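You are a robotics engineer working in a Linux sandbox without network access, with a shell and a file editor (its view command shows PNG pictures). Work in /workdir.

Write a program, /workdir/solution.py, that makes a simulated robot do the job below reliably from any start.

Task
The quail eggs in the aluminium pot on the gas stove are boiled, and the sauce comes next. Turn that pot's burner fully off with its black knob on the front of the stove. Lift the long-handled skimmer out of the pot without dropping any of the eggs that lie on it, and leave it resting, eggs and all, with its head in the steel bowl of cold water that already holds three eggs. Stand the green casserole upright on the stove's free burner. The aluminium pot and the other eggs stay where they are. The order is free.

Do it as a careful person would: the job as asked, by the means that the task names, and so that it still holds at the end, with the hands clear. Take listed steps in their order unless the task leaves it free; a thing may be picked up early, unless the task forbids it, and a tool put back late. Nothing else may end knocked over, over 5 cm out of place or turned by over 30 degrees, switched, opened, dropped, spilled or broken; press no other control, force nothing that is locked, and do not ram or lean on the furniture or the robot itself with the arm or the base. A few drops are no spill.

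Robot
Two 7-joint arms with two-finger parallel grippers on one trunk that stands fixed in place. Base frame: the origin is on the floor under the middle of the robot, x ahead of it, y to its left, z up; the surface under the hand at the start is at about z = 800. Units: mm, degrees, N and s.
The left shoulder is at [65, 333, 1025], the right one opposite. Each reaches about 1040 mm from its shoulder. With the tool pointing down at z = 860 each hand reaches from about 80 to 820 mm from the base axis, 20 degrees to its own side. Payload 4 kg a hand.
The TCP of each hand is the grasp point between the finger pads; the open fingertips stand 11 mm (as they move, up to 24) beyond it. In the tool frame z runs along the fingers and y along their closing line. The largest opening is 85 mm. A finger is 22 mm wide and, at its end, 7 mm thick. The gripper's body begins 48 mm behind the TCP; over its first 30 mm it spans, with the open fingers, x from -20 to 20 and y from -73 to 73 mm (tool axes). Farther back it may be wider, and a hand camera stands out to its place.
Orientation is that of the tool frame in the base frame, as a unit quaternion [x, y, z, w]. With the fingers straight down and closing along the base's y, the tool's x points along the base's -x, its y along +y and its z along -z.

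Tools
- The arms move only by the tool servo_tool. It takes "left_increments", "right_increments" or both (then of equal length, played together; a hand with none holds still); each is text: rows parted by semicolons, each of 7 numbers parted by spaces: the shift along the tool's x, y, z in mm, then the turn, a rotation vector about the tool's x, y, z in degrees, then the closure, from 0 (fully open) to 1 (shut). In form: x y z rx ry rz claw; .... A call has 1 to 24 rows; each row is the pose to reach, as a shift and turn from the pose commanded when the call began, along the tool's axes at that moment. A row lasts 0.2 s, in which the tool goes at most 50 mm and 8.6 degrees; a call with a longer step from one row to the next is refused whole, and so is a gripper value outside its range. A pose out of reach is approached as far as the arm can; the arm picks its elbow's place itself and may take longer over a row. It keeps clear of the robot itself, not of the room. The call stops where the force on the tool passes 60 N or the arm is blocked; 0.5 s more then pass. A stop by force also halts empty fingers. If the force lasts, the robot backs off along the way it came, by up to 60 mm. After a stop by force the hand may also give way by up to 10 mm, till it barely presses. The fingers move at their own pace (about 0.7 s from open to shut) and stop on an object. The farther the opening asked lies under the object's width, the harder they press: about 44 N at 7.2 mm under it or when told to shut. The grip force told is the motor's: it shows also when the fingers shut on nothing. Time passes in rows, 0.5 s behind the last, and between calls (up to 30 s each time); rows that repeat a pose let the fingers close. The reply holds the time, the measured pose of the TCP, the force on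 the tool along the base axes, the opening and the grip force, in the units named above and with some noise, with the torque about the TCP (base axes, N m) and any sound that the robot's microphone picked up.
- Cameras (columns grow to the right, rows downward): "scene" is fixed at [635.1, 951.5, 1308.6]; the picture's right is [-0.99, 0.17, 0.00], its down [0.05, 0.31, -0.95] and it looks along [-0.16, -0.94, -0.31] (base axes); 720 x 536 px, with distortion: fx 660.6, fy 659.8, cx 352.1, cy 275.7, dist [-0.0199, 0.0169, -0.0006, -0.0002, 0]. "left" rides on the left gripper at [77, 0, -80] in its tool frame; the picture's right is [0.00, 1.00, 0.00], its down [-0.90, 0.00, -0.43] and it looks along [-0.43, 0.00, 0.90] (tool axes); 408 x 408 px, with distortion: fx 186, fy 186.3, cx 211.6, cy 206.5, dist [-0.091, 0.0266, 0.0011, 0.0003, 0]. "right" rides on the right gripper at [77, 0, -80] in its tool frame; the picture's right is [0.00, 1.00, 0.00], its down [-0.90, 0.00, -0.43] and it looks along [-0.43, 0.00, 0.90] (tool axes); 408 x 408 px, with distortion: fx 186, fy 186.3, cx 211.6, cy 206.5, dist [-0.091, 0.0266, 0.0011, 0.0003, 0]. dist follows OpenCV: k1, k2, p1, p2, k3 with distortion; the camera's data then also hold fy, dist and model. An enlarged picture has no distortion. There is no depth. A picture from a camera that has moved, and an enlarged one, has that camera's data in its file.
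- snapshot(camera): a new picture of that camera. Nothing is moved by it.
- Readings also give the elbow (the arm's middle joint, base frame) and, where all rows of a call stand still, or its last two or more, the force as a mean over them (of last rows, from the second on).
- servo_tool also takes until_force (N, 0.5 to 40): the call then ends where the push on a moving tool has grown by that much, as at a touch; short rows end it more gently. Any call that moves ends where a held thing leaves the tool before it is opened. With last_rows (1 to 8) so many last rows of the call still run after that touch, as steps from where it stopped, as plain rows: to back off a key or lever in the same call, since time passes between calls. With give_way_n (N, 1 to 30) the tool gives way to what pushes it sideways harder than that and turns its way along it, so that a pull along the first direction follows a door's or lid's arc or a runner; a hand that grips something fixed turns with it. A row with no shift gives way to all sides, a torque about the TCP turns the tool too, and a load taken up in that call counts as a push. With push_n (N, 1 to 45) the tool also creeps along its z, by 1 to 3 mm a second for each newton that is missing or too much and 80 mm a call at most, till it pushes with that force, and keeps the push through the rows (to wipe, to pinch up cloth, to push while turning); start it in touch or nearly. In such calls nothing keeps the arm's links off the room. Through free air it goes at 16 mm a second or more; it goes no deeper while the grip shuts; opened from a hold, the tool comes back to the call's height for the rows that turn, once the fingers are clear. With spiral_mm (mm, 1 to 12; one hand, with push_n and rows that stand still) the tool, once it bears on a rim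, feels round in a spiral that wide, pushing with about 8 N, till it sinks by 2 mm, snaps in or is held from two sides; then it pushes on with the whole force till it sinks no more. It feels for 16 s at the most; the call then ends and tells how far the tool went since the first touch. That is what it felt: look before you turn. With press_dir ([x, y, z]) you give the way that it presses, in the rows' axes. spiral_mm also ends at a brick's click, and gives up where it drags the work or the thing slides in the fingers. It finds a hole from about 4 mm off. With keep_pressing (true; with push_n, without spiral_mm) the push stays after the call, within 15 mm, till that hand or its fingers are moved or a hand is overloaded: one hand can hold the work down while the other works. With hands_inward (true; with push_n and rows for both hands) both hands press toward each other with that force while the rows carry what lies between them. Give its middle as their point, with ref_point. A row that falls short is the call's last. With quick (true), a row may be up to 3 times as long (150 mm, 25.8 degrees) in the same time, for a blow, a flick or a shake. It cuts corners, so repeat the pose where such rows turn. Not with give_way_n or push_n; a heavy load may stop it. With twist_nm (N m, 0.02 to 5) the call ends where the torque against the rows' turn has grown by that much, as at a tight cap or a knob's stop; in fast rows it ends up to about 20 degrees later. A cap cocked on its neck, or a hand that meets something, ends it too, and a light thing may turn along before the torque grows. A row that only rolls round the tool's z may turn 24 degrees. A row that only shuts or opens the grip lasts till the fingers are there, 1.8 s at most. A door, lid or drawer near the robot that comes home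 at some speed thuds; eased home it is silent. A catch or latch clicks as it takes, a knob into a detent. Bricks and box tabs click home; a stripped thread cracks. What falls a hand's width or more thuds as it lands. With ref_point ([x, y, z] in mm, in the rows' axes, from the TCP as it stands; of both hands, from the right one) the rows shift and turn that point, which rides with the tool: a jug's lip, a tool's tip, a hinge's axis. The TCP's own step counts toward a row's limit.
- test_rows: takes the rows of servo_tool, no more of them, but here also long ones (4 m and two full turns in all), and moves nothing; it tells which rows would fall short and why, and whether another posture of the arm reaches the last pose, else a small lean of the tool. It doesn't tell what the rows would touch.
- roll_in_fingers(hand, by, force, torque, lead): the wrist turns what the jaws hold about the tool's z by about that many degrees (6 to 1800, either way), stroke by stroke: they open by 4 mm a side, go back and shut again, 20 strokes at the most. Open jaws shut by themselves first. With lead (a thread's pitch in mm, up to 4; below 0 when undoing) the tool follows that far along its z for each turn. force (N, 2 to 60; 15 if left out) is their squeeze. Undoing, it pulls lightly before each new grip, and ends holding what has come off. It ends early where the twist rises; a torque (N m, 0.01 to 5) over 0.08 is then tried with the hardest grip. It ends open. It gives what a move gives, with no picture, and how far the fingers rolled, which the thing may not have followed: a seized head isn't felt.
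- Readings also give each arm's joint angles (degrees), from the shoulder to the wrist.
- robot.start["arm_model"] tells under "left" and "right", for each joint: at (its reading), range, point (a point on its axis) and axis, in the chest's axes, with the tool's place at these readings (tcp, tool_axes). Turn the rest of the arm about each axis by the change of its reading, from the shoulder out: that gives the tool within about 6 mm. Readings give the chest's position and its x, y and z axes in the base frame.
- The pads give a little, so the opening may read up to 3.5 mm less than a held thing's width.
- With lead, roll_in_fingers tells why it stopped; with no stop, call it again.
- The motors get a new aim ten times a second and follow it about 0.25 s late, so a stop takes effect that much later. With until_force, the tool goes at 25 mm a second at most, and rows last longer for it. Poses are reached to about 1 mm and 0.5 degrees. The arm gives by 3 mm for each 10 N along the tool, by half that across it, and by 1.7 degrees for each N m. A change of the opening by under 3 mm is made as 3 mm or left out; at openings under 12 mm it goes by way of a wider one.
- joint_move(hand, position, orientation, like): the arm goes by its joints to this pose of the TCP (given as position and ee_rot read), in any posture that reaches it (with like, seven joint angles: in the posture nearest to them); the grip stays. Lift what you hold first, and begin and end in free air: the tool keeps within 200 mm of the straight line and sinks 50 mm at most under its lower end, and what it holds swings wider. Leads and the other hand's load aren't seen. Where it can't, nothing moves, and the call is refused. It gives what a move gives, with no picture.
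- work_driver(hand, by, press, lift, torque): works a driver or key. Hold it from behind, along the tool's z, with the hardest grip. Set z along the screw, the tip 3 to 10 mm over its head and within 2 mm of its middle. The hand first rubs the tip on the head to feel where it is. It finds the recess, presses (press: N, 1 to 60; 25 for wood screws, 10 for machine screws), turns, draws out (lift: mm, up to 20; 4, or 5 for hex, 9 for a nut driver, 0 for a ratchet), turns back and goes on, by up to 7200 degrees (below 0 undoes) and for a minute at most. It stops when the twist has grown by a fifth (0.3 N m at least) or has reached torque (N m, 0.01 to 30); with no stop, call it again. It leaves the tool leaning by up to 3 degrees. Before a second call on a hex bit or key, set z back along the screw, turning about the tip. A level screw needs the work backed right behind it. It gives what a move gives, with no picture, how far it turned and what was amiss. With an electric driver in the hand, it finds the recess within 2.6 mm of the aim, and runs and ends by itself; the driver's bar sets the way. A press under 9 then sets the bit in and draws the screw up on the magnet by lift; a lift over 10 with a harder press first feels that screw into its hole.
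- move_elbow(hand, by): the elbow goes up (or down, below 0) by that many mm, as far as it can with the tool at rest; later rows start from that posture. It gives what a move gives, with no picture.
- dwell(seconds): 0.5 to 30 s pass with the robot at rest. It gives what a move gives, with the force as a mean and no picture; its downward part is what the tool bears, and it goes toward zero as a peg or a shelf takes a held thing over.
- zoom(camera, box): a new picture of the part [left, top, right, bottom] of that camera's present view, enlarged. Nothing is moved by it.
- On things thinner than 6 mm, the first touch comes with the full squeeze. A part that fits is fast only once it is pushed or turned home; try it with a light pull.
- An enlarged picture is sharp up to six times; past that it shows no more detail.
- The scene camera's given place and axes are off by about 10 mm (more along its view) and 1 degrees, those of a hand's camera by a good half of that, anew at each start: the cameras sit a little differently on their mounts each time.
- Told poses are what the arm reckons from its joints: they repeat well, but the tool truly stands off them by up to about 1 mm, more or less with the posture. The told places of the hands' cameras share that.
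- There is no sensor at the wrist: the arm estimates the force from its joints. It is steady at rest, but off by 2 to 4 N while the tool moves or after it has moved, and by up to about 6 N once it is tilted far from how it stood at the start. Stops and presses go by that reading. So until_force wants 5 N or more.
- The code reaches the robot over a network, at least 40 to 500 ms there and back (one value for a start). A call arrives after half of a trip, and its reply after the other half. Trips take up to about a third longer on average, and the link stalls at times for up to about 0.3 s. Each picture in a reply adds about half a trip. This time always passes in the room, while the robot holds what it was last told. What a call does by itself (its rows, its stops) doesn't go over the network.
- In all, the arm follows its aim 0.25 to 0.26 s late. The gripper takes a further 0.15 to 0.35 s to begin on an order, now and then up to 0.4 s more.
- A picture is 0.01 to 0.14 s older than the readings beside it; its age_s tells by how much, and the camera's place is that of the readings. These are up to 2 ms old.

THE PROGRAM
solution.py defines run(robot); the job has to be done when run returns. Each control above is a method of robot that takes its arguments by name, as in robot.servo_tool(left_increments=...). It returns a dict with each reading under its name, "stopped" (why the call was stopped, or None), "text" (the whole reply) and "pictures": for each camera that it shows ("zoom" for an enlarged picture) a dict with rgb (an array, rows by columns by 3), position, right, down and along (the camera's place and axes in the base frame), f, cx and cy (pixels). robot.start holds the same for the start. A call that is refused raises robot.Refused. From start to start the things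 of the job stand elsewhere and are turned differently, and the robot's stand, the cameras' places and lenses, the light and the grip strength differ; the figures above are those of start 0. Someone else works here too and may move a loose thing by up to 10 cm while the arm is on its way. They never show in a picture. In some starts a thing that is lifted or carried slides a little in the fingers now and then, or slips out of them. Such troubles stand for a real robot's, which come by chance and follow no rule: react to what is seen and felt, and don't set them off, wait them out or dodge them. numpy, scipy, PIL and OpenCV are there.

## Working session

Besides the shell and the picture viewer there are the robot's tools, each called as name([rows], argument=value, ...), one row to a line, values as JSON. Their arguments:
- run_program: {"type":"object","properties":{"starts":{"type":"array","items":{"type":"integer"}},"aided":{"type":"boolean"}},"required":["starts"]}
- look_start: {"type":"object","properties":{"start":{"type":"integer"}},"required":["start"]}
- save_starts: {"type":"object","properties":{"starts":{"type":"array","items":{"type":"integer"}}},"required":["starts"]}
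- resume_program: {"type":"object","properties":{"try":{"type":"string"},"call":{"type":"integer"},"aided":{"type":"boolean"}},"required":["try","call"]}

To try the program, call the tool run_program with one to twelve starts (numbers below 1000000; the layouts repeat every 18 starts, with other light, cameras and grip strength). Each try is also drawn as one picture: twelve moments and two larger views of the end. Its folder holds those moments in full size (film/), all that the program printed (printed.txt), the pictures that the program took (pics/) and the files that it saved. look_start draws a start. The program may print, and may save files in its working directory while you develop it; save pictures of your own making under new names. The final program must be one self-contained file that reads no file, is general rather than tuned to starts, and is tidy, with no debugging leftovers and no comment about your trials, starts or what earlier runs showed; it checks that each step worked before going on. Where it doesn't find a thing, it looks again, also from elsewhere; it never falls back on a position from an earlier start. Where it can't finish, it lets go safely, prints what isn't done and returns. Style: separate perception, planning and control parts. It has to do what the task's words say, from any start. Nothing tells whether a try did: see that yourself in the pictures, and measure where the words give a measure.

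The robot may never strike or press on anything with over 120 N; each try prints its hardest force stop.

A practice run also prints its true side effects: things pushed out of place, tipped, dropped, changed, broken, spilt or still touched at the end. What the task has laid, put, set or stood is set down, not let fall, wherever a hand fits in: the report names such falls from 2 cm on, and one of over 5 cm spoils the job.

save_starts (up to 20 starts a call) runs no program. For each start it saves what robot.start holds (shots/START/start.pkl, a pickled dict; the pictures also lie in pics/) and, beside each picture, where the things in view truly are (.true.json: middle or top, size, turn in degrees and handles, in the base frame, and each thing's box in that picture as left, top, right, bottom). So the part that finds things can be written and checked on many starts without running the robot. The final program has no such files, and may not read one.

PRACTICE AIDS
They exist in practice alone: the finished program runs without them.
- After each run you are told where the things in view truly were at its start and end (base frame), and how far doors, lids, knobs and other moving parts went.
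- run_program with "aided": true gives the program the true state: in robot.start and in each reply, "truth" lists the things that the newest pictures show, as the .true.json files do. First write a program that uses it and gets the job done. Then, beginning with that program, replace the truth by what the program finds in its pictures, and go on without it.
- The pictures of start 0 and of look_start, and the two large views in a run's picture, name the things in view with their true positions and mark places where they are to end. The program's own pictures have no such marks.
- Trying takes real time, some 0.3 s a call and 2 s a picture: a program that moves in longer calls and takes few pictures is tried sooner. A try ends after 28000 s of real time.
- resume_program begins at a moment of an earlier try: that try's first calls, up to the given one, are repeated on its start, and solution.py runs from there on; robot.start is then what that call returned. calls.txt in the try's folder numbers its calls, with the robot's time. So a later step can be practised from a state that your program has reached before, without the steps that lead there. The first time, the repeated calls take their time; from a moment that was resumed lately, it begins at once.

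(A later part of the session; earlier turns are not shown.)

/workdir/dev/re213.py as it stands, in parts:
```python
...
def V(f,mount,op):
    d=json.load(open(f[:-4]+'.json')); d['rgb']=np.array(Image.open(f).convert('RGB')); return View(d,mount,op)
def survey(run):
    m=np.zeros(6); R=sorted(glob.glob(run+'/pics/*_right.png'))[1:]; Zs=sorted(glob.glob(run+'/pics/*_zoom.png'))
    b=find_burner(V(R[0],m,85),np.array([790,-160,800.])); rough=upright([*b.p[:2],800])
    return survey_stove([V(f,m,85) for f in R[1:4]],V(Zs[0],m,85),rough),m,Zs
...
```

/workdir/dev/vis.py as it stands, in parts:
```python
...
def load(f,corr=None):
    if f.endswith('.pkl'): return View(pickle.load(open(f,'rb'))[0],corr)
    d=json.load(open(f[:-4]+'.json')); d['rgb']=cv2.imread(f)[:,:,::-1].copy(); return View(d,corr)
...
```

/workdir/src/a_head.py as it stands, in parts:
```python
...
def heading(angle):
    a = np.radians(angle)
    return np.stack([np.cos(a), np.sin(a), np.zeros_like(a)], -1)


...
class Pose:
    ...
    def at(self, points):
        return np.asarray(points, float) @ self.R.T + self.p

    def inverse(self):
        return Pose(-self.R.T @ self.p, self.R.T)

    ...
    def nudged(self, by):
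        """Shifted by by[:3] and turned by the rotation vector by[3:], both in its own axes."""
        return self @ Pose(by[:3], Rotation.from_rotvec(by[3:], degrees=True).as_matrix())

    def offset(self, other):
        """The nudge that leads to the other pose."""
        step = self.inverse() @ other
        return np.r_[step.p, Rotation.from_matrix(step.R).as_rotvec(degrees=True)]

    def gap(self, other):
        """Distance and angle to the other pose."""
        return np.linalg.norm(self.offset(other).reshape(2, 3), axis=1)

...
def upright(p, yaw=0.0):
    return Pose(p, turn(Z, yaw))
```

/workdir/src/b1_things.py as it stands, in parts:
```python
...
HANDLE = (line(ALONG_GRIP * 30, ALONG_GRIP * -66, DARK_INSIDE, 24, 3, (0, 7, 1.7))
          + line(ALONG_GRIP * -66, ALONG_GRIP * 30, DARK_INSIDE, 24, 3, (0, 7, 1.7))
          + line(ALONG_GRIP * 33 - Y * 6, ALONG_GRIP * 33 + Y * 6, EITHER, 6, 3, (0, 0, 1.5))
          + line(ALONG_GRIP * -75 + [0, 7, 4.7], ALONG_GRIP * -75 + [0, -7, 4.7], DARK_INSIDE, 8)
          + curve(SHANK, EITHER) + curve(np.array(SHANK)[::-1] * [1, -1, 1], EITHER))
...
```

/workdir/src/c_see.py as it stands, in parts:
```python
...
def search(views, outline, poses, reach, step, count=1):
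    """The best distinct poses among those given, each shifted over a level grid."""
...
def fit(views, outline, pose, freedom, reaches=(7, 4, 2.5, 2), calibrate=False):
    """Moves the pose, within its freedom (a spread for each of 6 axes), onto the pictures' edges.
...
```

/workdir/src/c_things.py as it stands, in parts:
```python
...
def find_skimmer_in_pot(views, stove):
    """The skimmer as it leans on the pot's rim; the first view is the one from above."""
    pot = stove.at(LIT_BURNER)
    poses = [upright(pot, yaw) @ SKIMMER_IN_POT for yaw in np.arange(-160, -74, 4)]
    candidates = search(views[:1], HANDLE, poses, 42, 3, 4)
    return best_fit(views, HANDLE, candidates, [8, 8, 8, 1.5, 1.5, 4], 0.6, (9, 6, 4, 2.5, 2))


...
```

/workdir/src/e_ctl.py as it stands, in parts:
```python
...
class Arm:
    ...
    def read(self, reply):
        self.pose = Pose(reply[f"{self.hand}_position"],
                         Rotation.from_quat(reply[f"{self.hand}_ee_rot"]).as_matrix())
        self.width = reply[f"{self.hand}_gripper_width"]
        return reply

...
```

```bash
cd /workdir && cat src/c_see.py src/c_things.py; cat dev/re213.py; cat dev/b.sh
```

```text
# ---------------------------------------------------------------------------------------------
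# Perception: pictures, outline search and outline fitting
# ---------------------------------------------------------------------------------------------

class View:
    """A hand camera's picture. mount is the error of the camera's told pose, in its own axes."""

    def __init__(self, picture, mount, opening):
        self.rgb = np.asarray(picture["rgb"], np.float32)
        self.told = Pose(picture["position"], Rotation.from_matrix(np.column_stack(
            [picture["right"], picture["down"], picture["along"]])).as_matrix())
        self.focal = np.array([picture["f"], picture.get("fy", picture["f"])], float)
        self.middle = np.array([picture["cx"], picture["cy"]], float)
        self.dist = np.array(picture.get("dist", np.zeros(5)), float)
        self.mount, self.opening = mount, opening
        self.light = np.log(self.rgb.mean(2) + 25)

    @property
    def camera(self):
        return self.told.nudged(self.mount)

    def project(self, points):
        """Pixels of the points, and whether they lie in the picture and clear of the gripper."""
        q = self.camera.inverse().at(points)
        x, y = np.moveaxis(np.clip(q[..., :2] / np.maximum(q[..., 2:], 1), -2, 2), -1, 0)
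        k1, k2, p1, p2, k3 = self.dist
        r2 = x * x + y * y
        k = 1 + r2 * (k1 + r2 * (k2 + r2 * k3))
        pixels = np.stack([x * k + 2 * p1 * x * y + p2 * (r2 + 2 * x * x),
                           y * k + p1 * (r2 + 2 * y * y) + 2 * p2 * x * y], -1)
        pixels = pixels * self.focal + self.middle
        inside = np.all((pixels > 3) & (pixels < np.array(self.light.shape[::-1]) - 4), -1)
        aside = np.abs(x) - self.opening / 250
        clear = (y < 0.12) | ((aside < -0.06) & (y < 0.62)) | ((aside > 1.5 * y) & (y < 0.45))
        return pixels, inside & clear & (q[..., 2] > 1)

    def rays(self, pixels):
        matrix = np.array([[self.focal[0], 0, self.middle[0]],
                           [0, self.focal[1], self.middle[1]], [0, 0, 1]])
        flat = cv2.undistortPoints(np.reshape(pixels, (-1, 1, 2)).astype(float), matrix, self.dist)
        return unit(np.c_[flat[:, 0], np.ones(len(flat))]) @ self.camera.R.T

    def at_height(self, pixels, z):
        eye, rays = self.camera.p, self.rays(pixels)
        return eye + rays * (z - eye[2]) / np.minimum(rays[:, 2:], -1e-3)

    def scale(self, point):
        """Pixels to the mm at that point."""
        return self.focal[0] / np.linalg.norm(point - self.camera.p)


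def sample(image, pixels):
    grid = pixels.reshape(-1, pixels.shape[-2], 2).astype(np.float32)
    parts = [cv2.remap(image, grid[i:i + 30000], None, cv2.INTER_LINEAR, None, cv2.BORDER_REPLICATE)
             for i in range(0, len(grid), 30000)]
    return np.concatenate(parts).reshape(pixels.shape[:-1] + image.shape[2:])


def silhouette(outline, pose, eye, shifts=0.0):
    """The outline's points as seen from the eye, with the direction across the edge at each."""
    points = pose.at(outline.points) + shifts
    across = unit(np.cross(points - eye, outline.tangents @ pose.R.T))
    return points + across * outline.bulge(across @ pose.R)[..., None], across


def agreement(view, outline, pose, shifts, step):
    """For each shift of the pose, how well the picture's edges run along the outline (0 to 1)."""
    blur = max(0.8, 0.45 * step * view.scale(pose.p + shifts.mean(0)))
    light = cv2.GaussianBlur(view.light, (0, 0), blur)
    slope = np.dstack(np.gradient(light)[::-1]) * blur
    slope /= np.sqrt((slope ** 2).sum(2, keepdims=True) + 0.04 ** 2)
    points, across = silhouette(outline, pose, view.camera.p, shifts[:, None])
    pixels, visible = view.project(points)
    along = unit(view.project(points + outline.tangents @ pose.R.T)[0] - pixels)
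    normal = np.stack([-along[..., 1], along[..., 0]], -1)
    normal *= np.sign(((view.project(points + across)[0] - pixels) * normal).sum(-1, keepdims=True))
    rise = (sample(slope, pixels) * normal).sum(-1)
    match = np.where(outline.signs == 0, rise ** 4, outline.signs * rise ** 3)
    return (match * visible).sum(1) / np.maximum(visible.sum(1), 0.7 * len(outline.points))


def search(views, outline, poses, reach, step, count=1):
    """The best distinct poses among those given, each shifted over a level grid."""
    gx, gy = (np.arange(-r, r + 1e-6, step) for r in np.broadcast_to(reach, 2))
    shifts = np.stack(np.meshgrid(gx, gy, [0.0]), -1).reshape(-1, 3)
    scores = np.array([np.mean([agreement(v, outline, pose, shifts, step) for v in views], 0)
                       for pose in poses])
    best, found = scores.max(0), []
    while len(found) < count and best.max() > 0:
        i = best.argmax()
        found.append(poses[scores[:, i].argmax()].shifted(shifts[i]))
        best[np.linalg.norm(shifts - shifts[i], axis=1) < 4 * step] = 0
    return found


@dataclass
class Edges:
    """Edges found in one view: for outline points, the plane through the camera that holds each."""
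    view: View
    outline: Outline
    planes: np.ndarray
    noise: float
    looked_for: int


def find_edges(view, outline, pose, reach):
    """Looks across the outline, up to reach mm to either side, for the nearest strong edge."""
    camera, scale = view.camera, view.scale(pose.at(outline.points.mean(0)))
    points, across = silhouette(outline, pose, camera.p)
    tangents = outline.tangents @ pose.R.T
    reach = max(reach, 2 / scale)
    step = 0.5 / scale
    offsets = np.arange(-reach - 8 * step, reach + 8 * step, step)
    strip = points[:, None] + offsets[:, None] * across[:, None]
    profile = np.mean([sample(view.light, view.project(strip + side / scale * tangents[:, None])[0])
                       for side in (-2, -1, 0, 1, 2)], 0)
    rise = gaussian_filter1d(profile, 2, axis=1, order=1)
    rise = np.where(outline.signs[:, None] == 0, np.abs(rise), rise * outline.signs[:, None])
    peak = (rise > np.roll(rise, 1, 1)) & (rise >= np.roll(rise, -1, 1)) & (rise > 0.008)
    merit = peak * np.sqrt(np.abs(rise)) * np.maximum(1 - 0.5 * (offsets / reach) ** 2, 0)
    merit[:, np.abs(offsets) > reach] = 0
    visible = view.project(points)[1]
    chosen = np.flatnonzero(visible & (merit.max(1) > 0))
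    i = merit[chosen].argmax(1)
    low, top, high = (rise[chosen, i + k] for k in (-1, 0, 1))
    found = offsets[i] + 0.5 * step * (low - high) / (low - 2 * top + high)
    rays = points[chosen] + found[:, None] * across[chosen] - camera.p
    planes = unit(np.cross(rays, tangents[chosen])) @ camera.R
    return Edges(view, outline.part(chosen), planes, np.hypot(0.6, 0.5 / scale), int(visible.sum()))


def misfit(edges, pose, mount):
    """How far the outline at that pose lies from each edge, in units of the edges' noise."""
    seen = edges.view.told.nudged(mount).inverse() @ pose
    apart = (seen.at(edges.outline.points) * edges.planes).sum(1)
    return (apart + edges.outline.bulge(edges.planes @ seen.R)) / edges.noise


@dataclass
class Fit:
    pose: Pose
    support: float  # the share of the outline's visible points that lie on an edge
    mount: np.ndarray


def fit(views, outline, pose, freedom, reaches=(7, 4, 2.5, 2), calibrate=False):
    """Moves the pose, within its freedom (a spread for each of 6 axes), onto the pictures' edges.

    With calibrate, the camera's mounting error is found along with the pose.
    """
    shared = views[0].mount
    before = shared.copy()
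    spread = np.r_[freedom, MOUNT_SPREAD * calibrate]
    free = spread > 0
    state = np.r_[np.zeros(6), shared]

    def residuals(values, found, slack):
        state[free] = values
        moved = pose.nudged(state[:6])
        errors = np.concatenate([misfit(e, moved, state[6:]) for e in found]) / slack
        robust = np.sign(errors) * np.sqrt(np.log1p(errors ** 2)) * slack
        return np.r_[robust * 0.4, values / spread[free]]

    for reach in reaches:
        edges = [find_edges(view, outline, pose.nudged(state[:6]), reach) for view in views]
        state[free] = least_squares(residuals, state[free], args=(edges, max(1, reach / 3)),
                                    max_nfev=15).x
        shared[:] = state[6:]
    shared[:] = before
    result = pose.nudged(state[:6])
    hits = sum((np.abs(misfit(e, result, state[6:])) < 1.6).sum() for e in edges)
    looked_for = max(sum(e.looked_for for e in edges), 0.4 * len(outline.points) * len(views))
    return Fit(result, hits / looked_for, state[6:].copy())


# ---------------------------------------------------------------------------------------------
# Perception: the things of the job
# ---------------------------------------------------------------------------------------------

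def best_fit(views, outline, candidates, freedom, least, reaches=(7, 4, 2.5, 2)):
    """The pose of the best supported candidate, or None if none has the least support."""
    fits = [fit(views, outline, pose, freedom, reaches) for pose in candidates]
    best = max(fits, key=lambda f: f.support, default=None)
    return best.pose if best and best.support >= least else None


def find_burner(view, around):
    candidates = search([view], BURNER.part(slice(0, None, 3)), [upright(around)], (180, 260), 5, 3)
    return best_fit([view], BURNER, candidates, [20, 20, 8, 0, 0, 0], 0.6)


def triangulate_burner(views, rough):
    """The stove's place from views at several rolls; sets the sideways error of their camera."""
    mount, plate = views[0].mount, Z * 100
    mount[:] = 0
    seen = [(view, view.project(pose.p + plate)[0]) for view in views
            for pose in search([view], BURNER.part(slice(0, None, 2)), [rough], 48, 4)]

    def residuals(values):
        mount[:2] = values[2:]
        middle = np.r_[values[:2], rough.p[2]] + plate
        return np.ravel([view.project(middle)[0] - pixel for view, pixel in seen])

    values = least_squares(residuals, np.r_[rough.p[:2], 0, 0]).x
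    mount[:2] = values[2:]
    return upright([*values[:2], rough.p[2]])


def survey_stove(burner_views, knob_view, rough):
    """The stove's pose, or None; sets the mounting error of the camera that took the views."""
    pose, views = triangulate_burner(burner_views, rough), [*burner_views, knob_view]
    for outline, freedom, reaches in ((CAP + TRAY, [20, 20, 0, 0, 0, 0], (14, 9, 6)),
                                      (STOVE, [20, 20, 0, 0, 0, 5], (14, 9, 6, 3)),
                                      (STOVE, [20, 20, 2, 0, 0, 5], (4, 2.5, 2))):
        found = fit(views, outline, pose, freedom, reaches, calibrate=True)
        pose, knob_view.mount[:] = found.pose, found.mount
    return pose if found.support > 0.7 else None


def find_outline(view, outline, poses, reach, step, freedom, least, keep=lambda pose: True):
    """Searches for a bright rim and then for any rim, and fits the best candidates."""
    sparse = outline.part(slice(0, None, 2))
    candidates = [pose for shape in (sparse, sparse.either_way())
                  for pose in search([view], shape, poses, reach, step, 3) if keep(pose)]
    return best_fit([view], outline.either_way(), candidates, freedom, least, (10, 6, 4, 2.5))


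def find_casserole(view, around, reach):
    """The casserole, standing at the height of the given place and within reach of it."""
    poses = [upright(around, yaw) for yaw in range(0, 180, 12)]
    return find_outline(view, CASSEROLE, poses, reach, 7, [15, 15, 1, 0, 0, 12], 0.74)


def wall_swing(view):
    """How far aside of the fingers the held casserole's green wall shows, as an angle of view."""
    red, green, blue = np.moveaxis(cv2.GaussianBlur(view.rgb, (0, 0), 1) + 20, -1, 0)
    greenness = green / np.maximum(red, blue)
    wall = greenness > 0.35 + 0.65 * np.percentile(greenness, 99.5)
    _, labels, stats, _ = cv2.connectedComponentsWithStats(wall.astype(np.uint8))
    if not wall.any():
        return 0.0
    rows, columns = np.nonzero(labels == 1 + stats[1:, cv2.CC_STAT_AREA].argmax())
    rays = view.rays(np.c_[columns, rows]) @ view.camera.R
    return float(np.degrees(np.arcsin(np.percentile(rays[:, 0], 98))))


def find_bowl(view, around, reach, casserole=None):
    """The bowl within reach of the given place; the casserole's rim is not taken for it."""
    def clear(pose):
        return casserole is None or np.linalg.norm((pose.p - casserole.p)[:2]) > 150

    freedom = [10, 10, 5, 0.7, 0.7, 0]
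    return find_outline(view, BOWL, [upright(around)], reach, 4, freedom, 0.7, clear)


def confirm_bowl(view, bowl):
    """The bowl if it still stands where it was seen; part of its rim may be hidden."""
    return best_fit([view], BOWL.either_way(), [bowl], [6, 6, 6, 0.7, 0.7, 0], 0.55)


def find_carton(view):
    """The carton, told by its yellow cap on a red top, or None."""
    red, green, blue = np.moveaxis(view.rgb + 1, -1, 0)
    yellow = (red > 110) & (green > 0.66 * red) & (blue < 0.62 * green)
    scarlet = (red > 70) & (green < 0.55 * red) & (blue < 0.6 * red)
    count, labels, stats, middles = cv2.connectedComponentsWithStats(yellow.astype(np.uint8))
    best, most = None, 0
    for i in range(1, count):
        cap = view.at_height(middles[i], COUNTER_Z + CARTON_HEIGHT)[0]
        area = stats[i, cv2.CC_STAT_AREA] / view.scale(cap) ** 2
        if 150 < area < 2500:
            around = cap + heading(np.arange(0, 360, 10)) * 22 - Z * 15
            share = sample(scarlet.astype(np.float32), view.project(around)[0]).mean()
            if share > max(most, 0.25):
                best, most = upright([*cap[:2], COUNTER_Z]), share
    return best


def flame_area(view, stove):
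    """The area in mm2 of blue flame that shows under the pot."""
    middle = stove.at(LIT_BURNER + Z * 115)
    ring_points = middle + heading(np.arange(0, 360, 20)) * 65
    pixels = view.project(np.r_[ring_points - Z * 12, ring_points + Z * 15])[0]
    region = cv2.fillConvexPoly(np.zeros(view.light.shape, np.uint8),
                                cv2.convexHull(pixels.astype(np.int32)), 1) > 0
    if not region.any():
        return 0.0
    colours = view.rgb[region] + 10
    blueness = colours[:, 2] / colours[:, 0]
    flame = (blueness > 1.35 * np.median(blueness)) & (colours[:, 2] > 110)
    return flame.sum() / view.scale(middle) ** 2


def find_skimmer_in_pot(views, stove):
    """The skimmer as it leans on the pot's rim; the first view is the one from above."""
    pot = stove.at(LIT_BURNER)
    poses = [upright(pot, yaw) @ SKIMMER_IN_POT for yaw in np.arange(-160, -74, 4)]
    candidates = search(views[:1], HANDLE, poses, 42, 3, 4)
    return best_fit(views, HANDLE, candidates, [8, 8, 8, 1.5, 1.5, 4], 0.6, (9, 6, 4, 2.5, 2))


def find_head(view, around):
    """The middle of the skimmer head's rim near the given place, or None."""
    poses = [Pose(around + Z * rise) for rise in (-16, 0, 16)]
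    candidates = search([view], HEAD, poses, 56, 3, 5)
    head = best_fit([view], HEAD, candidates, [15, 15, 15, 4, 4, 0], 0.76)
    return head and head.p


def find_laid_skimmer(view, released):
    """The skimmer, told by its handle, after it has settled from the pose it was let go in."""
    shape = HANDLE.either_way()
    poses = [released @ upright([0, 0, 0], yaw) for yaw in range(-12, 13, 3)]
    for pose in search([view], shape, poses, 45, 2):
        settled = fit([view], shape, pose, [10, 10, 2, 8, 1, 4], (4, 2.5, 2)).pose
        if agreement(view, shape, settled, np.zeros((1, 3)), 2)[0] > 0.28:
            return settled
    return None


def egg_area(view, bowl):
    """The area in mm2 that eggs cover in the bowl; they are yellower than its steel."""
    x, y = np.meshgrid(*[np.arange(-75.0, 76.0)] * 2)
    points = bowl.p + np.stack([x, y, np.full_like(x, 55)], -1)
    _, green, blue = np.moveaxis(sample(view.rgb, view.project(points)[0]) + 15, -1, 0)
    tint = cv2.GaussianBlur(np.log(green / blue), (0, 0), 2)[np.hypot(x, y) < 75]
    return float((tint > np.percentile(tint, 25) + 0.07).sum())


import glob,json,sys,numpy as np,runpy
from PIL import Image
exec(''.join(open(f).read() for f in sorted(glob.glob('src/*.py'))))
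def V(f,mount,op):
    d=json.load(open(f[:-4]+'.json')); d['rgb']=np.array(Image.open(f).convert('RGB')); return View(d,mount,op)
def survey(run):
    m=np.zeros(6); R=sorted(glob.glob(run+'/pics/*_right.png'))[1:]; Zs=sorted(glob.glob(run+'/pics/*_zoom.png'))
    b=find_burner(V(R[0],m,85),np.array([790,-160,800.])); rough=upright([*b.p[:2],800])
    return survey_stove([V(f,m,85) for f in R[1:4]],V(Zs[0],m,85),rough),m,Zs
if __name__=='__main__':
    stove,m,Zs=survey('runs/038_start213'); print(stove.p,stove.yaw)
    for k in (1,4,7,10):
        s=find_skimmer_in_pot([V(f,m,85) for f in Zs[k:k+2]],stove); a=find_skimmer_in_pot([V(Zs[k+2],m,45)],stove)
        print(s.p.round(1),round(s.yaw,1),a and (a.p.round(1),round(a.yaw,1),s.offset(a).round(1)))
cd /workdir; if [ "$1" = final ]; then cat src/*.py > solution.py; else cat src/*.py dev/spy.py $1 > solution.py; fi; python -c "import runpy; runpy.run_path('solution.py')" && wc -l solution.py
```

```bash
cd /workdir && cat src/b0_outline.py src/b1_things.py; cat dev/spy.py; cat dev/faultA.py; ls dev; ls runs | tail -50
```

```text
# ---------------------------------------------------------------------------------------------
# Models of the things: their sizes and the edges that a camera sees on them
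# ---------------------------------------------------------------------------------------------

BRIGHT_INSIDE, DARK_INSIDE, EITHER = -1, 1, 0


@dataclass
class Outline:
    """Points on edges in a thing's own frame; seen from above, the inside is left of a tangent.

    A point is the core of a box (its half sizes are the girth) rounded off by a radius,
    so the edge shows that much farther out.
    """
    points: np.ndarray
    tangents: np.ndarray
    radii: np.ndarray
    girths: np.ndarray
    signs: np.ndarray

    def __add__(self, other):
        return Outline(*map(np.concatenate, zip(vars(self).values(), vars(other).values())))

    def part(self, which):
        return Outline(*(values[which] for values in vars(self).values()))

    def shifted(self, by):
        return replace(self, points=self.points + by)

    def either_way(self):
        return replace(self, signs=np.full_like(self.signs, EITHER))

    def bulge(self, across):
        """How far the edge stands off each point in that direction (in the thing's axes)."""
        return self.radii + (np.abs(across) * self.girths).sum(-1)


def curve(points, sign, radius=0.0, girth=(0, 0, 0)):
    points = np.asarray(points, float)
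    same = np.ones(len(points))
    return Outline(points, unit(np.gradient(points, axis=0, edge_order=2)), radius * same,
                   same[:, None] * girth, sign * same)


def ring(r, z, sign, count=72, radius=0.0):
    around = heading(np.arange(count) * 360 / count)
    return curve(around * np.reshape(r, (-1, 1)) + Z * np.reshape(z, (-1, 1)), sign, radius)


def line(start, end, sign, count, radius=0.0, girth=(0, 0, 0)):
    return curve(np.linspace(start, end, count), sign, radius, girth)


MOUNT_SPREAD = np.array([5, 5, 8, 0.6, 0.6, 0.6])
COUNTER_Z = 800

# The stove, from the counter under its free burner; x points to its back.
BURNER_TOP = 128
LIT_BURNER = np.array([0, 368, 0])
STOVE_FRONT, STOVE_TOP = -217.4, 90.5
KNOB_GRIP = np.array([-241, 368, 51])
FREE_KNOB, KNOB_RADIUS, KNOB_TOP = np.array([-228, 0, 0]), 22, 70
CAP, TRAY = ring(35.2, 112.3, DARK_INSIDE, 36), ring(132.4, 94.4, BRIGHT_INSIDE)
PAN_SUPPORT = (ring(112.6, 96.2, DARK_INSIDE, radius=3.15)
               + ring(112.6, 96.2, BRIGHT_INSIDE, radius=-3.15))
BURNER = CAP + TRAY + PAN_SUPPORT
STOVE = (BURNER + TRAY.shifted(LIT_BURNER).part(slice(29, 70))
         + line([STOVE_FRONT, 520, STOVE_TOP], [STOVE_FRONT, -150, STOVE_TOP], EITHER, 90)
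         + line([-200, -165.3, STOVE_TOP], [130, -165.3, STOVE_TOP], BRIGHT_INSIDE, 30))

# The casserole, from the middle of its base; x points to one of its ears.
CASSEROLE_RADIUS, CASSEROLE_HEIGHT = 158, 131
MOST_SWING = 13.5  # of its wall in the holding hand's picture; it then hangs some 20 degrees askew
FROM_EAR = np.abs(wrap(np.arange(120) * 3.0, 180))
CASSEROLE = ring(
    np.interp(FROM_EAR, [0, 4, 8, 12, 16, 20, 25, 30, 40, 50, 70],
              [156.6, 156.3, 154.0, 148.4, 140.5, 132.3, 125.2, 121.9, 119.1, 117.5, 116.2]),
    np.interp(FROM_EAR, [0, 10, 20, 30, 55], [129.0, 126.7, 119.0, 114.8, 113.0]),
    BRIGHT_INSIDE, 120, radius=2)

# The bowl, from the middle of its base.
BOWL_RADIUS, BOWL_HEIGHT = 105, 86
BOWL = ring(103, 84.5, BRIGHT_INSIDE, radius=1)

CARTON_RADIUS, CARTON_HEIGHT = 42, 135

# The skimmer with its head level, from the place where it is gripped; x points to the grip's end.
ALONG_GRIP = turn(Y, -24) @ X
HEAD_MIDDLE = np.array([-257.3, 0, -103.8])
HEAD = ring(62.5, 0, EITHER, radius=0.5)
SHANK = [ALONG_GRIP * s + Y * w for s, w in zip(np.arange(-82, -140, -6), np.interp(
    np.arange(82, 140, 6), [82, 100, 138], [12, 12, 7]))]
HANDLE = (line(ALONG_GRIP * 30, ALONG_GRIP * -66, DARK_INSIDE, 24, 3, (0, 7, 1.7))
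          + line(ALONG_GRIP * -66, ALONG_GRIP * 30, DARK_INSIDE, 24, 3, (0, 7, 1.7))
          + line(ALONG_GRIP * 33 - Y * 6, ALONG_GRIP * 33 + Y * 6, EITHER, 6, 3, (0, 0, 1.5))
          + line(ALONG_GRIP * -75 + [0, 7, 4.7], ALONG_GRIP * -75 + [0, -7, 4.7], DARK_INSIDE, 8)
          + curve(SHANK, EITHER) + curve(np.array(SHANK)[::-1] * [1, -1, 1], EITHER))
LOADED_AREA = 4000  # mm2; the skimmer's eggs cover more than this, the bowl's own three far less
SKIMMER_IN_POT = Pose([230, 19, 304], turn(Y, -3))




# ======================= dev only =======================
import sys, pickle, time, traceback
Pose.tilt=property(lambda s: np.degrees(np.arccos(np.clip(s.R[2,2],-1,1))))
_log=None; _n=[0]
def P(*a):
    print(*a,file=_log); _log.flush()
def _s(x):
    if isinstance(x,Pose): return 'P(%s y%.0f t%.0f)'%(np.round(x.p,1).tolist(),x.yaw,x.tilt)
    if isinstance(x,np.ndarray): return str(np.round(x,1).tolist())
    if isinstance(x,float): return '%.1f'%x
    if isinstance(x,list): return str(x[:6])
    return str(x)
class Spy:
    def __init__(s,r): s.r=r; s.start=r.start; s.Refused=r.Refused; s.T={}; s.see(r.start,'start',{})
    def see(s,r,name,kw):
        h='left' if 'left_increments' in kw or kw.get('hand')=='left' else 'right'
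        if name in('snapshot','zoom'):
            pic=r['pictures']['zoom' if name=='zoom' else kw['camera']]
            pickle.dump((pic,r.get('truth')),open('p%03d.pkl'%_n[0],'wb')); cv2.imwrite('p%03d.jpg'%_n[0],pic['rgb'][:,:,::-1]); P(_n[0],name,kw)
        elif name=='test_rows': P(_n[0],name,r['text'][:130])
        else: P(_n[0],name[:5],h[0],'t',r.get('t'),r[h+'_position'],'F',r[h+'_force'],'w',r[h+'_gripper_width'],round(r[h+'_grasp_force']),'J',[round(j) for j in r[h+'_joint angles']],kw.get('until_force',''),'STOP '+r['stopped'] if r['stopped'] else '')
        for t in r.get('truth',[]):
            if t['name'] in('skimmer','steel bowl','green casserole','single cream carton','aluminium pot','left burner knob','right burner'):
                o=s.T.get(t['name']); s.T[t['name']]=t
                key=lambda t:[t.get(k) for k in('centre','top','yaw','tilt','now') if k in t]
                if not o or key(o)!=key(t): P('      #',t['name'],key(t))
        extra=[l for l in r['text'].split('\n') if not l.startswith(('left_','right_','chest','t:','truth','stopped','left joints','right joints'))]
        if extra and name in('servo_tool','joint_move'): P('      TEXT',extra)
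    def __getattr__(s,name):
        def f(**kw):
            try: r=getattr(s.r,name)(**kw)
            except s.Refused as e: P('REFUSED',name,e); raise
            _n[0]+=1; s.see(r,name,kw); return r
        return f
_sup=[]
def _wrap(name):
    g=globals()[name]
    def f(*a,**k):
        _sup.clear(); t=time.process_time(); r=g(*a,**k); P('   >',name,_s(r),sorted(_sup,reverse=True)[:3],'%.1fs'%(time.process_time()-t)); return r
    globals()[name]=f
_fit=fit
def fit(*a,**k):
    f=_fit(*a,**k); _sup.append(round(float(f.support),2)); return f
for _k in 'find_burner survey_stove find_casserole find_bowl confirm_bowl find_carton flame_area find_skimmer_in_pot find_head find_laid_skimmer egg_area wall_swing room_for_knob rim_sides handle_bearing'.split(): _wrap(_k)
_T=Trouble.__init__
def _ti(s,*a): _T(s,*a); P('!! TROUBLE',*a)
Trouble.__init__=_ti
_run=run
def run(robot):
    global _log
    _log=open('dbg.txt','w'); _run(Spy(robot))

# ---- fault injection: casserole
F={'slip':0,'off':0}
_mv=Arm.move
def _m(s,*poses,**k):
    if s.trail and F['slip']==0 and s.hand=='right':
        F['slip']=1; P('FAULT slide')
        up=s.pose.shifted(Z*31)
        _mv(s,up,step=6); s.grip(25); s.grip(0)
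    return _mv(s,*poses,**k)
Arm.move=_m
_sd=Arm.set_down
def _d(s,pose):
    if F['off']==0 and pose.p[2]>1000:
        F['off']=1; P('FAULT off'); pose=pose.shifted(np.array([-15.,28,0])); s.follow(pose.shifted(Z*40),step=8)
    return _sd(s,pose)
Arm.set_down=_d
b.sh
ba1.py
ba2.py
ba3.py
ba4.py
cal1.py
cal2.py
chk.py
corr0_right.npy
e1.py
e2.py
e3.py
e4.py
e5.py
e6.py
e7.py
e8.py
endview.py
ev.py
faultA.py
faultAB.py
faultB.py
faultC.py
final_v1.py
final_v2.py
g.py
geo.py
hands.jpg
kin.py
lib0.py
list.py
m.jpg
m2.jpg
mont.py
mounts.pkl
pg.sh
probe_eggs.py
probe_eggs2.py
probe_grip.py
probe_grip.tpl
probe_pot.py
probe_pot2.py
probe_pot3.py
probe_rel.py
probe_rel.tpl
probe_under.py
probe_under.tpl
pv.py
re213.py
relview.py
scenes0.jpg
scenes1.jpg
slide.py
spy.py
t1.py
t10.py
t11.py
t12.py
t2.py
t3.py
t4.py
t5.py
t6.py
t7.py
t8.py
t9.py
t9b.py
tab.py
uview.py
vis.py
022_start131
023_start117
025_start117
026_start117
027_start117
028_start117
029_start117
030_start117
031_start117
032_start54
032_start56
032_start58
032_start61
032_start65
032_start68
033_start117
034_start117
035_start54
035_start56
035_start58
035_start61
035_start63
035_start65
036_start58
037_start117
037_start200
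037_start201
037_start202
037_start203
037_start204
037_start205
037_start206
037_start207
037_start208
037_start209
037_start210
038_start211
038_start212
038_start213
038_start214
038_start215
038_start216
038_start217
038_start271828
038_start31419
038_start5007
038_start654321
038_start900017
039_start213
040_start213
```

```bash
cd /workdir && ls shots | head -50; cat shots/0/pics/*scene.true.json | head -c 3500; ls runs/038_start213 runs/038_start213/pics
```

```text
0
1
10
11
117
12
13
135
14
15
16
17
2
3
4
45
5
6
7
8
9
{"time_s": 0.0, "things": [{"name": "left burner knob", "centre": [539.0, 200.0, 851.0], "handles": [[531.0, 200.0, 851.0]], "moves": "turns", "axis": [-1.0, 0.0, 0.0], "pivot": [549.0, 200.0, 851.0], "now": 100.0, "shut_open": [0.0, 160.0], "box": [321, 405, 340, 432]}, {"name": "skimmer", "centre": [735.0, 113.0, 1042.0], "size": [357.0, 126.0, 155.0], "yaw": -121.0, "tilt": 3, "foot_top_z": [956.0, 1128.0], "box": [69, 183, 237, 333]}, {"name": "steel bowl", "centre": [412.0, 269.0, 843.0], "size": [210.0, 205.0, 86.0], "yaw": -97.0, "tilt": 0, "foot_top_z": [800.0, 886.0], "box": [350, 377, 523, 504]}, {"name": "green casserole", "centre": [352.0, -67.0, 865.0], "size": [316.0, 230.0, 131.0], "yaw": -110.0, "tilt": 0, "foot_top_z": [800.0, 931.0], "handles": [[399.0, 65.0, 920.0], [305.0, -199.0, 920.0]], "box": [345, 262, 483, 377]}, {"name": "right burner", "top": [765.0, -168.0, 928.0], "size": [220.0, 220.0], "yaw": -90.0}, {"name": "right burner knob", "centre": [539.0, -168.0, 851.0], "handles": [[531.0, -168.0, 851.0]], "moves": "turns", "axis": [-1.0, 0.0, 0.0], "pivot": [548.0, -168.0, 851.0], "now": 0.0, "shut_open": [0.0, 160.0], "box": [296, 306, 308, 328]}, {"name": "lid", "centre": [510.0, -400.0, 931.0], "size": [27.0, 27.0, 11.0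], "yaw": -100.0, "tilt": 0, "foot_top_z": [925.0, 936.0], "box": [296, 238, 308, 246]}, {"name": "single cream carton", "centre": [510.0, -400.0, 866.0], "size": [57.0, 57.0, 133.0], "yaw": -100.0, "tilt": 0, "foot_top_z": [800.0, 933.0], "box": [288, 243, 316, 303]}]}runs/038_start213:
calls.txt
film
film.png
pics
printed.txt
solution.py

runs/038_start213/pics:
000_left.json
000_left.png
000_right.json
000_right.png
000_scene.json
000_scene.png
007_right.json
007_right.png
010_right.json
010_right.png
012_right.json
012_right.png
015_right.json
015_right.png
019_zoom.json
019_zoom.png
022_right.json
022_right.png
038_right.json
038_right.png
045_right.json
045_right.png
049_right.json
049_right.png
055_right.json
055_right.png
061_right.json
061_right.png
069_right.json
069_right.png
080_right.json
080_right.png
085_left.json
085_left.png
087_left.json
087_left.png
092_zoom.json
092_zoom.png
095_zoom.json
095_zoom.png
098_zoom.json
098_zoom.png
112_left.json
112_left.png
114_left.json
114_left.png
118_zoom.json
118_zoom.png
120_zoom.json
120_zoom.png
124_zoom.json
124_zoom.png
137_left.json
137_left.png
139_left.json
139_left.png
143_zoom.json
143_zoom.png
145_zoom.json
145_zoom.png
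148_zoom.json
148_zoom.png
161_left.json
161_left.png
163_left.json
163_left.png
166_zoom.json
166_zoom.png
169_zoom.json
169_zoom.png
172_zoom.json
172_zoom.png
179_left.json
179_left.png
181_left.json
181_left.png
183_zoom.json
183_zoom.png
188_left.json
188_left.png
190_left.json
190_left.png
196_zoom.json
196_zoom.png
```

```bash
cd /workdir && cat > dev/route.py <<'EOF'
import glob,json,numpy as np
exec(''.join(open(f).read() for f in sorted(glob.glob('src/*.py'))))
def things(n):
    T={}
    for f in glob.glob(f'shots/{n}/pics/*.true.json'):
        for t in json.load(open(f))['things']: T[t['name']]=t
    return T
if __name__=='__main__':
  for n in range(18):
    T=things(n)
    b=T['right burner']; stove=upright([*b['top'][:2],800],b['yaw']+90)
    s=T.get('skimmer'); c=T['green casserole']; ca=T.get('single cream carton'); bo=T['steel bowl']
    end=np.array(s['centre'])+heading(s['yaw'])*s['size'][0]/2
    I=stove.inverse()
    print(n,b['top'],b['yaw'],'end',I.at(end).round()[:2],s['yaw'],s['foot_top_z'],'cass',I.at(c['centre']).round()[:2],c['centre'][:2],c['yaw'],'carton',ca and I.at(ca['centre']).round()[:2],'bowl',I.at(bo['centre']).round()[:2])
EOF
python3 dev/route.py
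```

```text
0 [765.0, -168.0, 928.0] -90.0 end [-122.  128.] -121.0 [956.0, 1128.0] cass [-413.  101.] [352.0, -67.0] -110.0 carton [-255. -232.] bowl [-353.  437.]
1 [765.0, -168.0, 928.0] -90.0 end [-122.  128.] -121.0 [956.0, 1128.0] cass [-395.  -60.] [370.0, -228.0] 0.0 carton [-255. -232.] bowl [-438.  269.]
2 [815.0, -218.0, 928.0] -90.0 end [-122.  128.] -121.0 [956.0, 1128.0] cass [-433.   33.] [382.0, -185.0] -3.0 carton None bowl [-412.  489.]
3 [765.0, -118.0, 928.0] -90.0 end [-122.  128.] -121.0 [956.0, 1128.0] cass [-426.   -8.] [339.0, -126.0] -83.0 carton [-255. -232.] bowl [-391.  489.]
4 [765.0, -168.0, 928.0] -90.0 end [-122.  128.] -121.0 [956.0, 1128.0] cass [-385.  -52.] [380.0, -220.0] -90.0 carton [-255. -232.] bowl [-359.  383.]
5 [815.0, -168.0, 928.0] -90.0 end [-122.  128.] -121.0 [956.0, 1128.0] cass [-443.   14.] [372.0, -154.0] -80.0 carton None bowl [-407.  508.]
6 [765.0, -168.0, 928.0] -90.0 end [-122.  128.] -121.0 [956.0, 1128.0] cass [-437.  -62.] [328.0, -230.0] 0.0 carton [-255. -232.] bowl [-397.  340.]
7 [765.0, -168.0, 928.0] -90.0 end [-122.  128.] -121.0 [956.0, 1128.0] cass [-447. -190.] [318.0, -358.0] -81.0 carton None bowl [-417.  365.]
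8 [765.0, -168.0, 928.0] -90.0 end [-122.  128.] -121.0 [956.0, 1128.0] cass [-385.  -52.] [380.0, -220.0] -90.0 carton None bowl [-430.  277.]
9 [765.0, -168.0, 928.0] -90.0 end [-122.  128.] -121.0 [956.0, 1128.0] cass [-385.  -52.] [380.0, -220.0] -90.0 carton [-255. -232.] bowl [-389.  269.]
10 [815.0, -218.0, 928.0] -90.0 end [-122.  128.] -121.0 [956.0, 1128.0] cass [-403.   42.] [412.0, -176.0] 179.0 carton [-255. -232.] bowl [-393.  408.]
11 [765.0, -118.0, 928.0] -90.0 end [-122.  128.] -121.0 [956.0, 1128.0] cass [-449.  -35.] [316.0, -153.0] 102.0 carton [-255. -232.] bowl [-347.  423.]
12 [765.0, -168.0, 928.0] -90.0 end [-122.  128.] -121.0 [956.0, 1128.0] cass [-437.   92.] [328.0, -76.0] 108.0 carton None bowl [-352.  505.]
13 [765.0, -168.0, 928.0] -90.0 end [-122.  128.] -121.0 [956.0, 1128.0] cass [-385.  -52.] [380.0, -220.0] -90.0 carton [-255. -232.] bowl [-408.  311.]
14 [765.0, -118.0, 928.0] -90.0 end [-122.  128.] -121.0 [956.0, 1128.0] cass [-433. -137.] [332.0, -255.0] 89.0 carton [-255. -232.] bowl [-451.  384.]
15 [765.0, -218.0, 928.0] -90.0 end [-122.  128.] -121.0 [956.0, 1128.0] cass [-400.  111.] [365.0, -107.0] 93.0 carton None bowl [-444.  468.]
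16 [765.0, -168.0, 928.0] -90.0 end [-122.  128.] -121.0 [956.0, 1128.0] cass [-466. -144.] [299.0, -312.0] 92.0 carton None bowl [-450.  190.]
17 [765.0, -218.0, 928.0] -90.0 end [-122.  128.] -121.0 [956.0, 1128.0] cass [-425.   12.] [340.0, -206.0] -70.0 carton None bowl [-407.  347.]
```

```bash
cd /workdir && cat > dev/re2.py <<'EOF'
import sys; sys.path.insert(0,'dev')
from re213 import *
for run in sorted(glob.glob('runs/03[78]_*')):
    stove,m,Zs=survey(run)
    ks=(1,4,7) if run.endswith('213') else (1,)
    for k in ks:
        s=find_skimmer_in_pot([V(f,m,85) for f in Zs[k:k+2]],stove); v=V(Zs[k+2],m,45)
        out=[]
        for sh in ([0,0,0],[0,10,0],[0,-16,0],[0,25,0],[25,0,0],[-25,0,0],[0,0,20]):
            p=s.nudged(np.r_[sh,0,0,0.]); f=fit([v],HANDLE,p,[4,4,4,1,1,3])
            out.append('%.2f/%.0f'%(f.support,p.gap(f.pose)[0]))
        a=find_skimmer_in_pot([v],stove)
        print(run[9:],' '.join(out),'| old',a and s.offset(a)[:3].round(),flush=True)
EOF
python3 dev/re2.py
```

```text
start117 0.85/3 0.78/2 0.61/4 0.62/7 0.59/2 0.55/8 0.46/2 | old [-4. -0. -1.]
start200 0.79/2 0.78/3 0.60/4 0.57/4 0.57/3 0.29/1 0.37/5 | old [-1. -1. -1.]
start201 0.83/1 0.72/2 0.50/4 0.72/5 0.46/1 0.26/1 0.28/3 | old [-10.  -3.  -3.]
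start202 0.78/3 0.83/3 0.56/3 0.66/1 0.62/1 0.59/8 0.41/3 | old [0. 5. 1.]
start203 0.80/2 0.78/1 0.62/2 0.67/3 0.61/3 0.57/9 0.51/3 | old [-11.  -5.  -3.]
start204 0.85/5 0.84/3 0.71/4 0.67/6 0.60/3 0.27/2 0.45/6 | old [ 2.  9. -2.]
start205 0.78/1 0.74/3 0.54/3 0.72/3 0.63/6 0.28/1 0.35/4 | old [-5. -1. -1.]
start206 0.84/1 0.85/3 0.68/1 0.76/4 0.60/3 0.33/3 0.28/4 | old [4. 3. 2.]
start207 0.79/1 0.87/2 0.45/2 0.66/4 0.65/3 0.34/2 0.34/2 | old [-0.  6. -1.]
start208 0.82/3 0.87/4 0.77/3 0.68/4 0.60/4 0.34/4 0.39/5 | old [-1.  3. -2.]
start209 0.83/4 0.83/3 0.61/4 0.68/2 0.67/2 0.35/3 0.24/0 | old [5. 4. 2.]
start210 0.77/5 0.80/3 0.65/4 0.54/6 0.46/1 0.35/1 0.37/2 | old [-7.  0. -3.]
start211 0.83/4 0.77/3 0.59/5 0.59/5 0.46/0 0.28/1 0.51/4 | old [3. 2. 1.]
start212 0.80/1 0.87/5 0.52/2 0.66/2 0.52/3 0.26/2 0.44/3 | old [-5. -2. -2.]
start213 0.96/2 0.98/4 0.57/2 0.62/2 0.63/4 0.35/3 0.23/4 | old [26. 16.  8.]
start213 0.98/2 0.98/4 0.56/4 0.67/1 0.51/2 0.35/1 0.28/1 | old [26. 17.  8.]
start213 0.90/3 0.96/4 0.59/1 0.65/2 0.54/2 0.35/3 0.30/2 | old [23.  4.  8.]
start214 0.83/4 0.76/1 0.60/2 0.67/3 0.65/1 0.79/7 0.48/2 | old [-7. -2.  1.]
start215 0.78/0 0.77/6 0.60/4 0.65/4 0.39/1 0.26/2 0.39/4 | old [-2. -1. -1.]
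start216 0.84/3 0.79/3 0.55/8 0.68/5 0.57/2 0.57/8 0.29/5 | old [-3.  1. -1.]
start217 0.90/2 0.76/4 0.62/4 0.60/5 0.48/1 0.28/1 0.32/6 | old [-7. -2. -4.]
start271828 0.79/2 0.76/6 0.66/4 0.66/5 0.48/2 0.29/2 0.23/3 | old [-2. -3. -2.]
start31419 0.79/2 0.77/2 0.54/3 0.52/5 0.51/2 0.30/1 0.30/2 | old [-10.  -1.  -4.]
start5007 0.82/1 0.79/4 0.54/3 0.73/3 0.59/4 0.26/1 0.38/4 | old [ 0.  2. -0.]
start654321 0.84/2 0.76/3 0.70/3 0.68/4 0.59/1 0.24/1 0.37/3 | old [-1. 10. -3.]
start900017 0.78/1 0.79/4 0.67/3 0.67/3 0.60/3 0.32/2 0.44/5 | old [-3.  0. -2.]
```

```bash
cd /workdir && cat > dev/re2.py <<'EOF'
import sys; sys.path.insert(0,'dev')
from re213 import *
def again(v,p):
    c=search([v],HANDLE,[p],42,3,3); fs=[fit([v],HANDLE,q,[4,4,1,1,1,3]) for q in c]
    f=max(fs,key=lambda f:f.support); return '%.2f/%s'%(f.support,p.offset(f.pose)[:2].round().astype(int).tolist())
for run in sorted(glob.glob('runs/03[78]_*')):
    stove,m,Zs=survey(run)
    ks=(1,4,7) if run.endswith('213') else (1,)
    for k in ks:
        s=find_skimmer_in_pot([V(f,m,85) for f in Zs[k:k+2]],stove); v=V(Zs[k+2],m,45)
        print(run[9:],*[again(v,s.nudged(np.r_[sh,0,0,0.])) for sh in ([0,0,0],[0,-16,0],[0,25,0],[25,0,0],[-25,0,0])],flush=True)
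EOF
python3 dev/re2.py
```

```text
start117 0.85/[0, 3] 0.85/[-1, 18] 0.85/[1, -21] 0.84/[-22, 3] 0.87/[22, 2]
start200 0.83/[3, 4] 0.74/[3, 21] 0.82/[3, -22] 0.82/[-20, 5] 0.82/[23, 0]
start201 0.82/[-1, 1] 0.78/[-2, 17] 0.83/[-2, -26] 0.80/[-23, 3] 0.82/[21, 0]
start202 0.80/[-2, 6] 0.79/[-2, 22] 0.79/[-2, -19] 0.78/[-24, 7] 0.80/[21, 5]
start203 0.80/[0, 7] 0.80/[-2, 17] 0.80/[-2, -25] 0.80/[-22, 7] 0.83/[21, 1]
start204 0.89/[2, 4] 0.85/[2, 21] 0.85/[3, -20] 0.83/[-20, 6] 0.88/[23, 3]
start205 0.79/[-1, 0] 0.79/[-2, 15] 0.79/[-1, -24] 0.78/[-24, 1] 0.79/[21, 0]
start206 0.79/[2, 7] 0.83/[2, 23] 0.79/[0, -26] 0.82/[-20, 8] 0.79/[24, 6]
start207 0.85/[2, 8] 0.84/[2, 25] 0.85/[3, -16] 0.83/[-21, 7] 0.80/[22, -1]
start208 0.83/[5, 6] 0.80/[4, 22] 0.87/[5, -19] 0.84/[-20, -1] 0.84/[27, 6]
start209 0.82/[2, 7] 0.84/[0, 18] 0.82/[3, -17] 0.84/[-21, 7] 0.85/[24, 6]
start210 0.79/[-2, 0] 0.80/[-1, 18] 0.82/[0, -24] 0.80/[-25, -1] 0.78/[20, -2]
start211 0.79/[1, 3] 0.79/[1, 19] 0.84/[2, -23] 0.85/[-22, 1] 0.80/[24, 2]
start212 0.82/[-1, 0] 0.85/[0, 20] 0.84/[2, -20] 0.85/[-22, 4] 0.84/[21, -1]
start213 0.98/[4, 2] 0.99/[4, 22] 0.98/[4, -17] 0.98/[-20, 6] 0.98/[28, 7]
start213 0.98/[4, 2] 0.98/[3, 16] 0.98/[4, -25] 0.98/[-21, 1] 0.98/[28, 3]
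start213 0.95/[5, 8] 0.96/[5, 23] 0.96/[6, -18] 0.96/[-18, 2] 0.96/[29, 8]
start214 0.83/[-9, -2] 0.83/[-10, 14] 0.83/[-8, -27] 0.87/[-31, -1] 0.82/[14, -3]
start215 0.78/[1, 0] 0.80/[0, 14] 0.80/[2, -25] 0.80/[-22, -2] 0.77/[24, -1]
start216 0.84/[0, 3] 0.89/[-1, 18] 0.83/[-3, -27] 0.82/[-22, 4] 0.79/[24, 5]
start217 0.88/[2, 1] 0.87/[2, 19] 0.88/[3, -24] 0.88/[-20, 2] 0.89/[24, 0]
start271828 0.83/[3, -1] 0.82/[2, 14] 0.83/[3, -28] 0.84/[-22, -5] 0.83/[25, -2]
start31419 0.83/[-4, -5] 0.77/[7, 31] 0.79/[5, -16] 0.80/[-17, 10] 0.79/[18, -4]
start5007 0.83/[2, 7] 0.82/[2, 22] 0.79/[1, -25] 0.80/[-26, -8] 0.82/[22, -2]
start654321 0.82/[1, 3] 0.84/[0, 18] 0.88/[4, -16] 0.83/[-22, 2] 0.83/[23, 2]
start900017 0.78/[2, 4] 0.79/[-1, 12] 0.77/[0, -29] 0.78/[-20, 5] 0.79/[24, 4]
```

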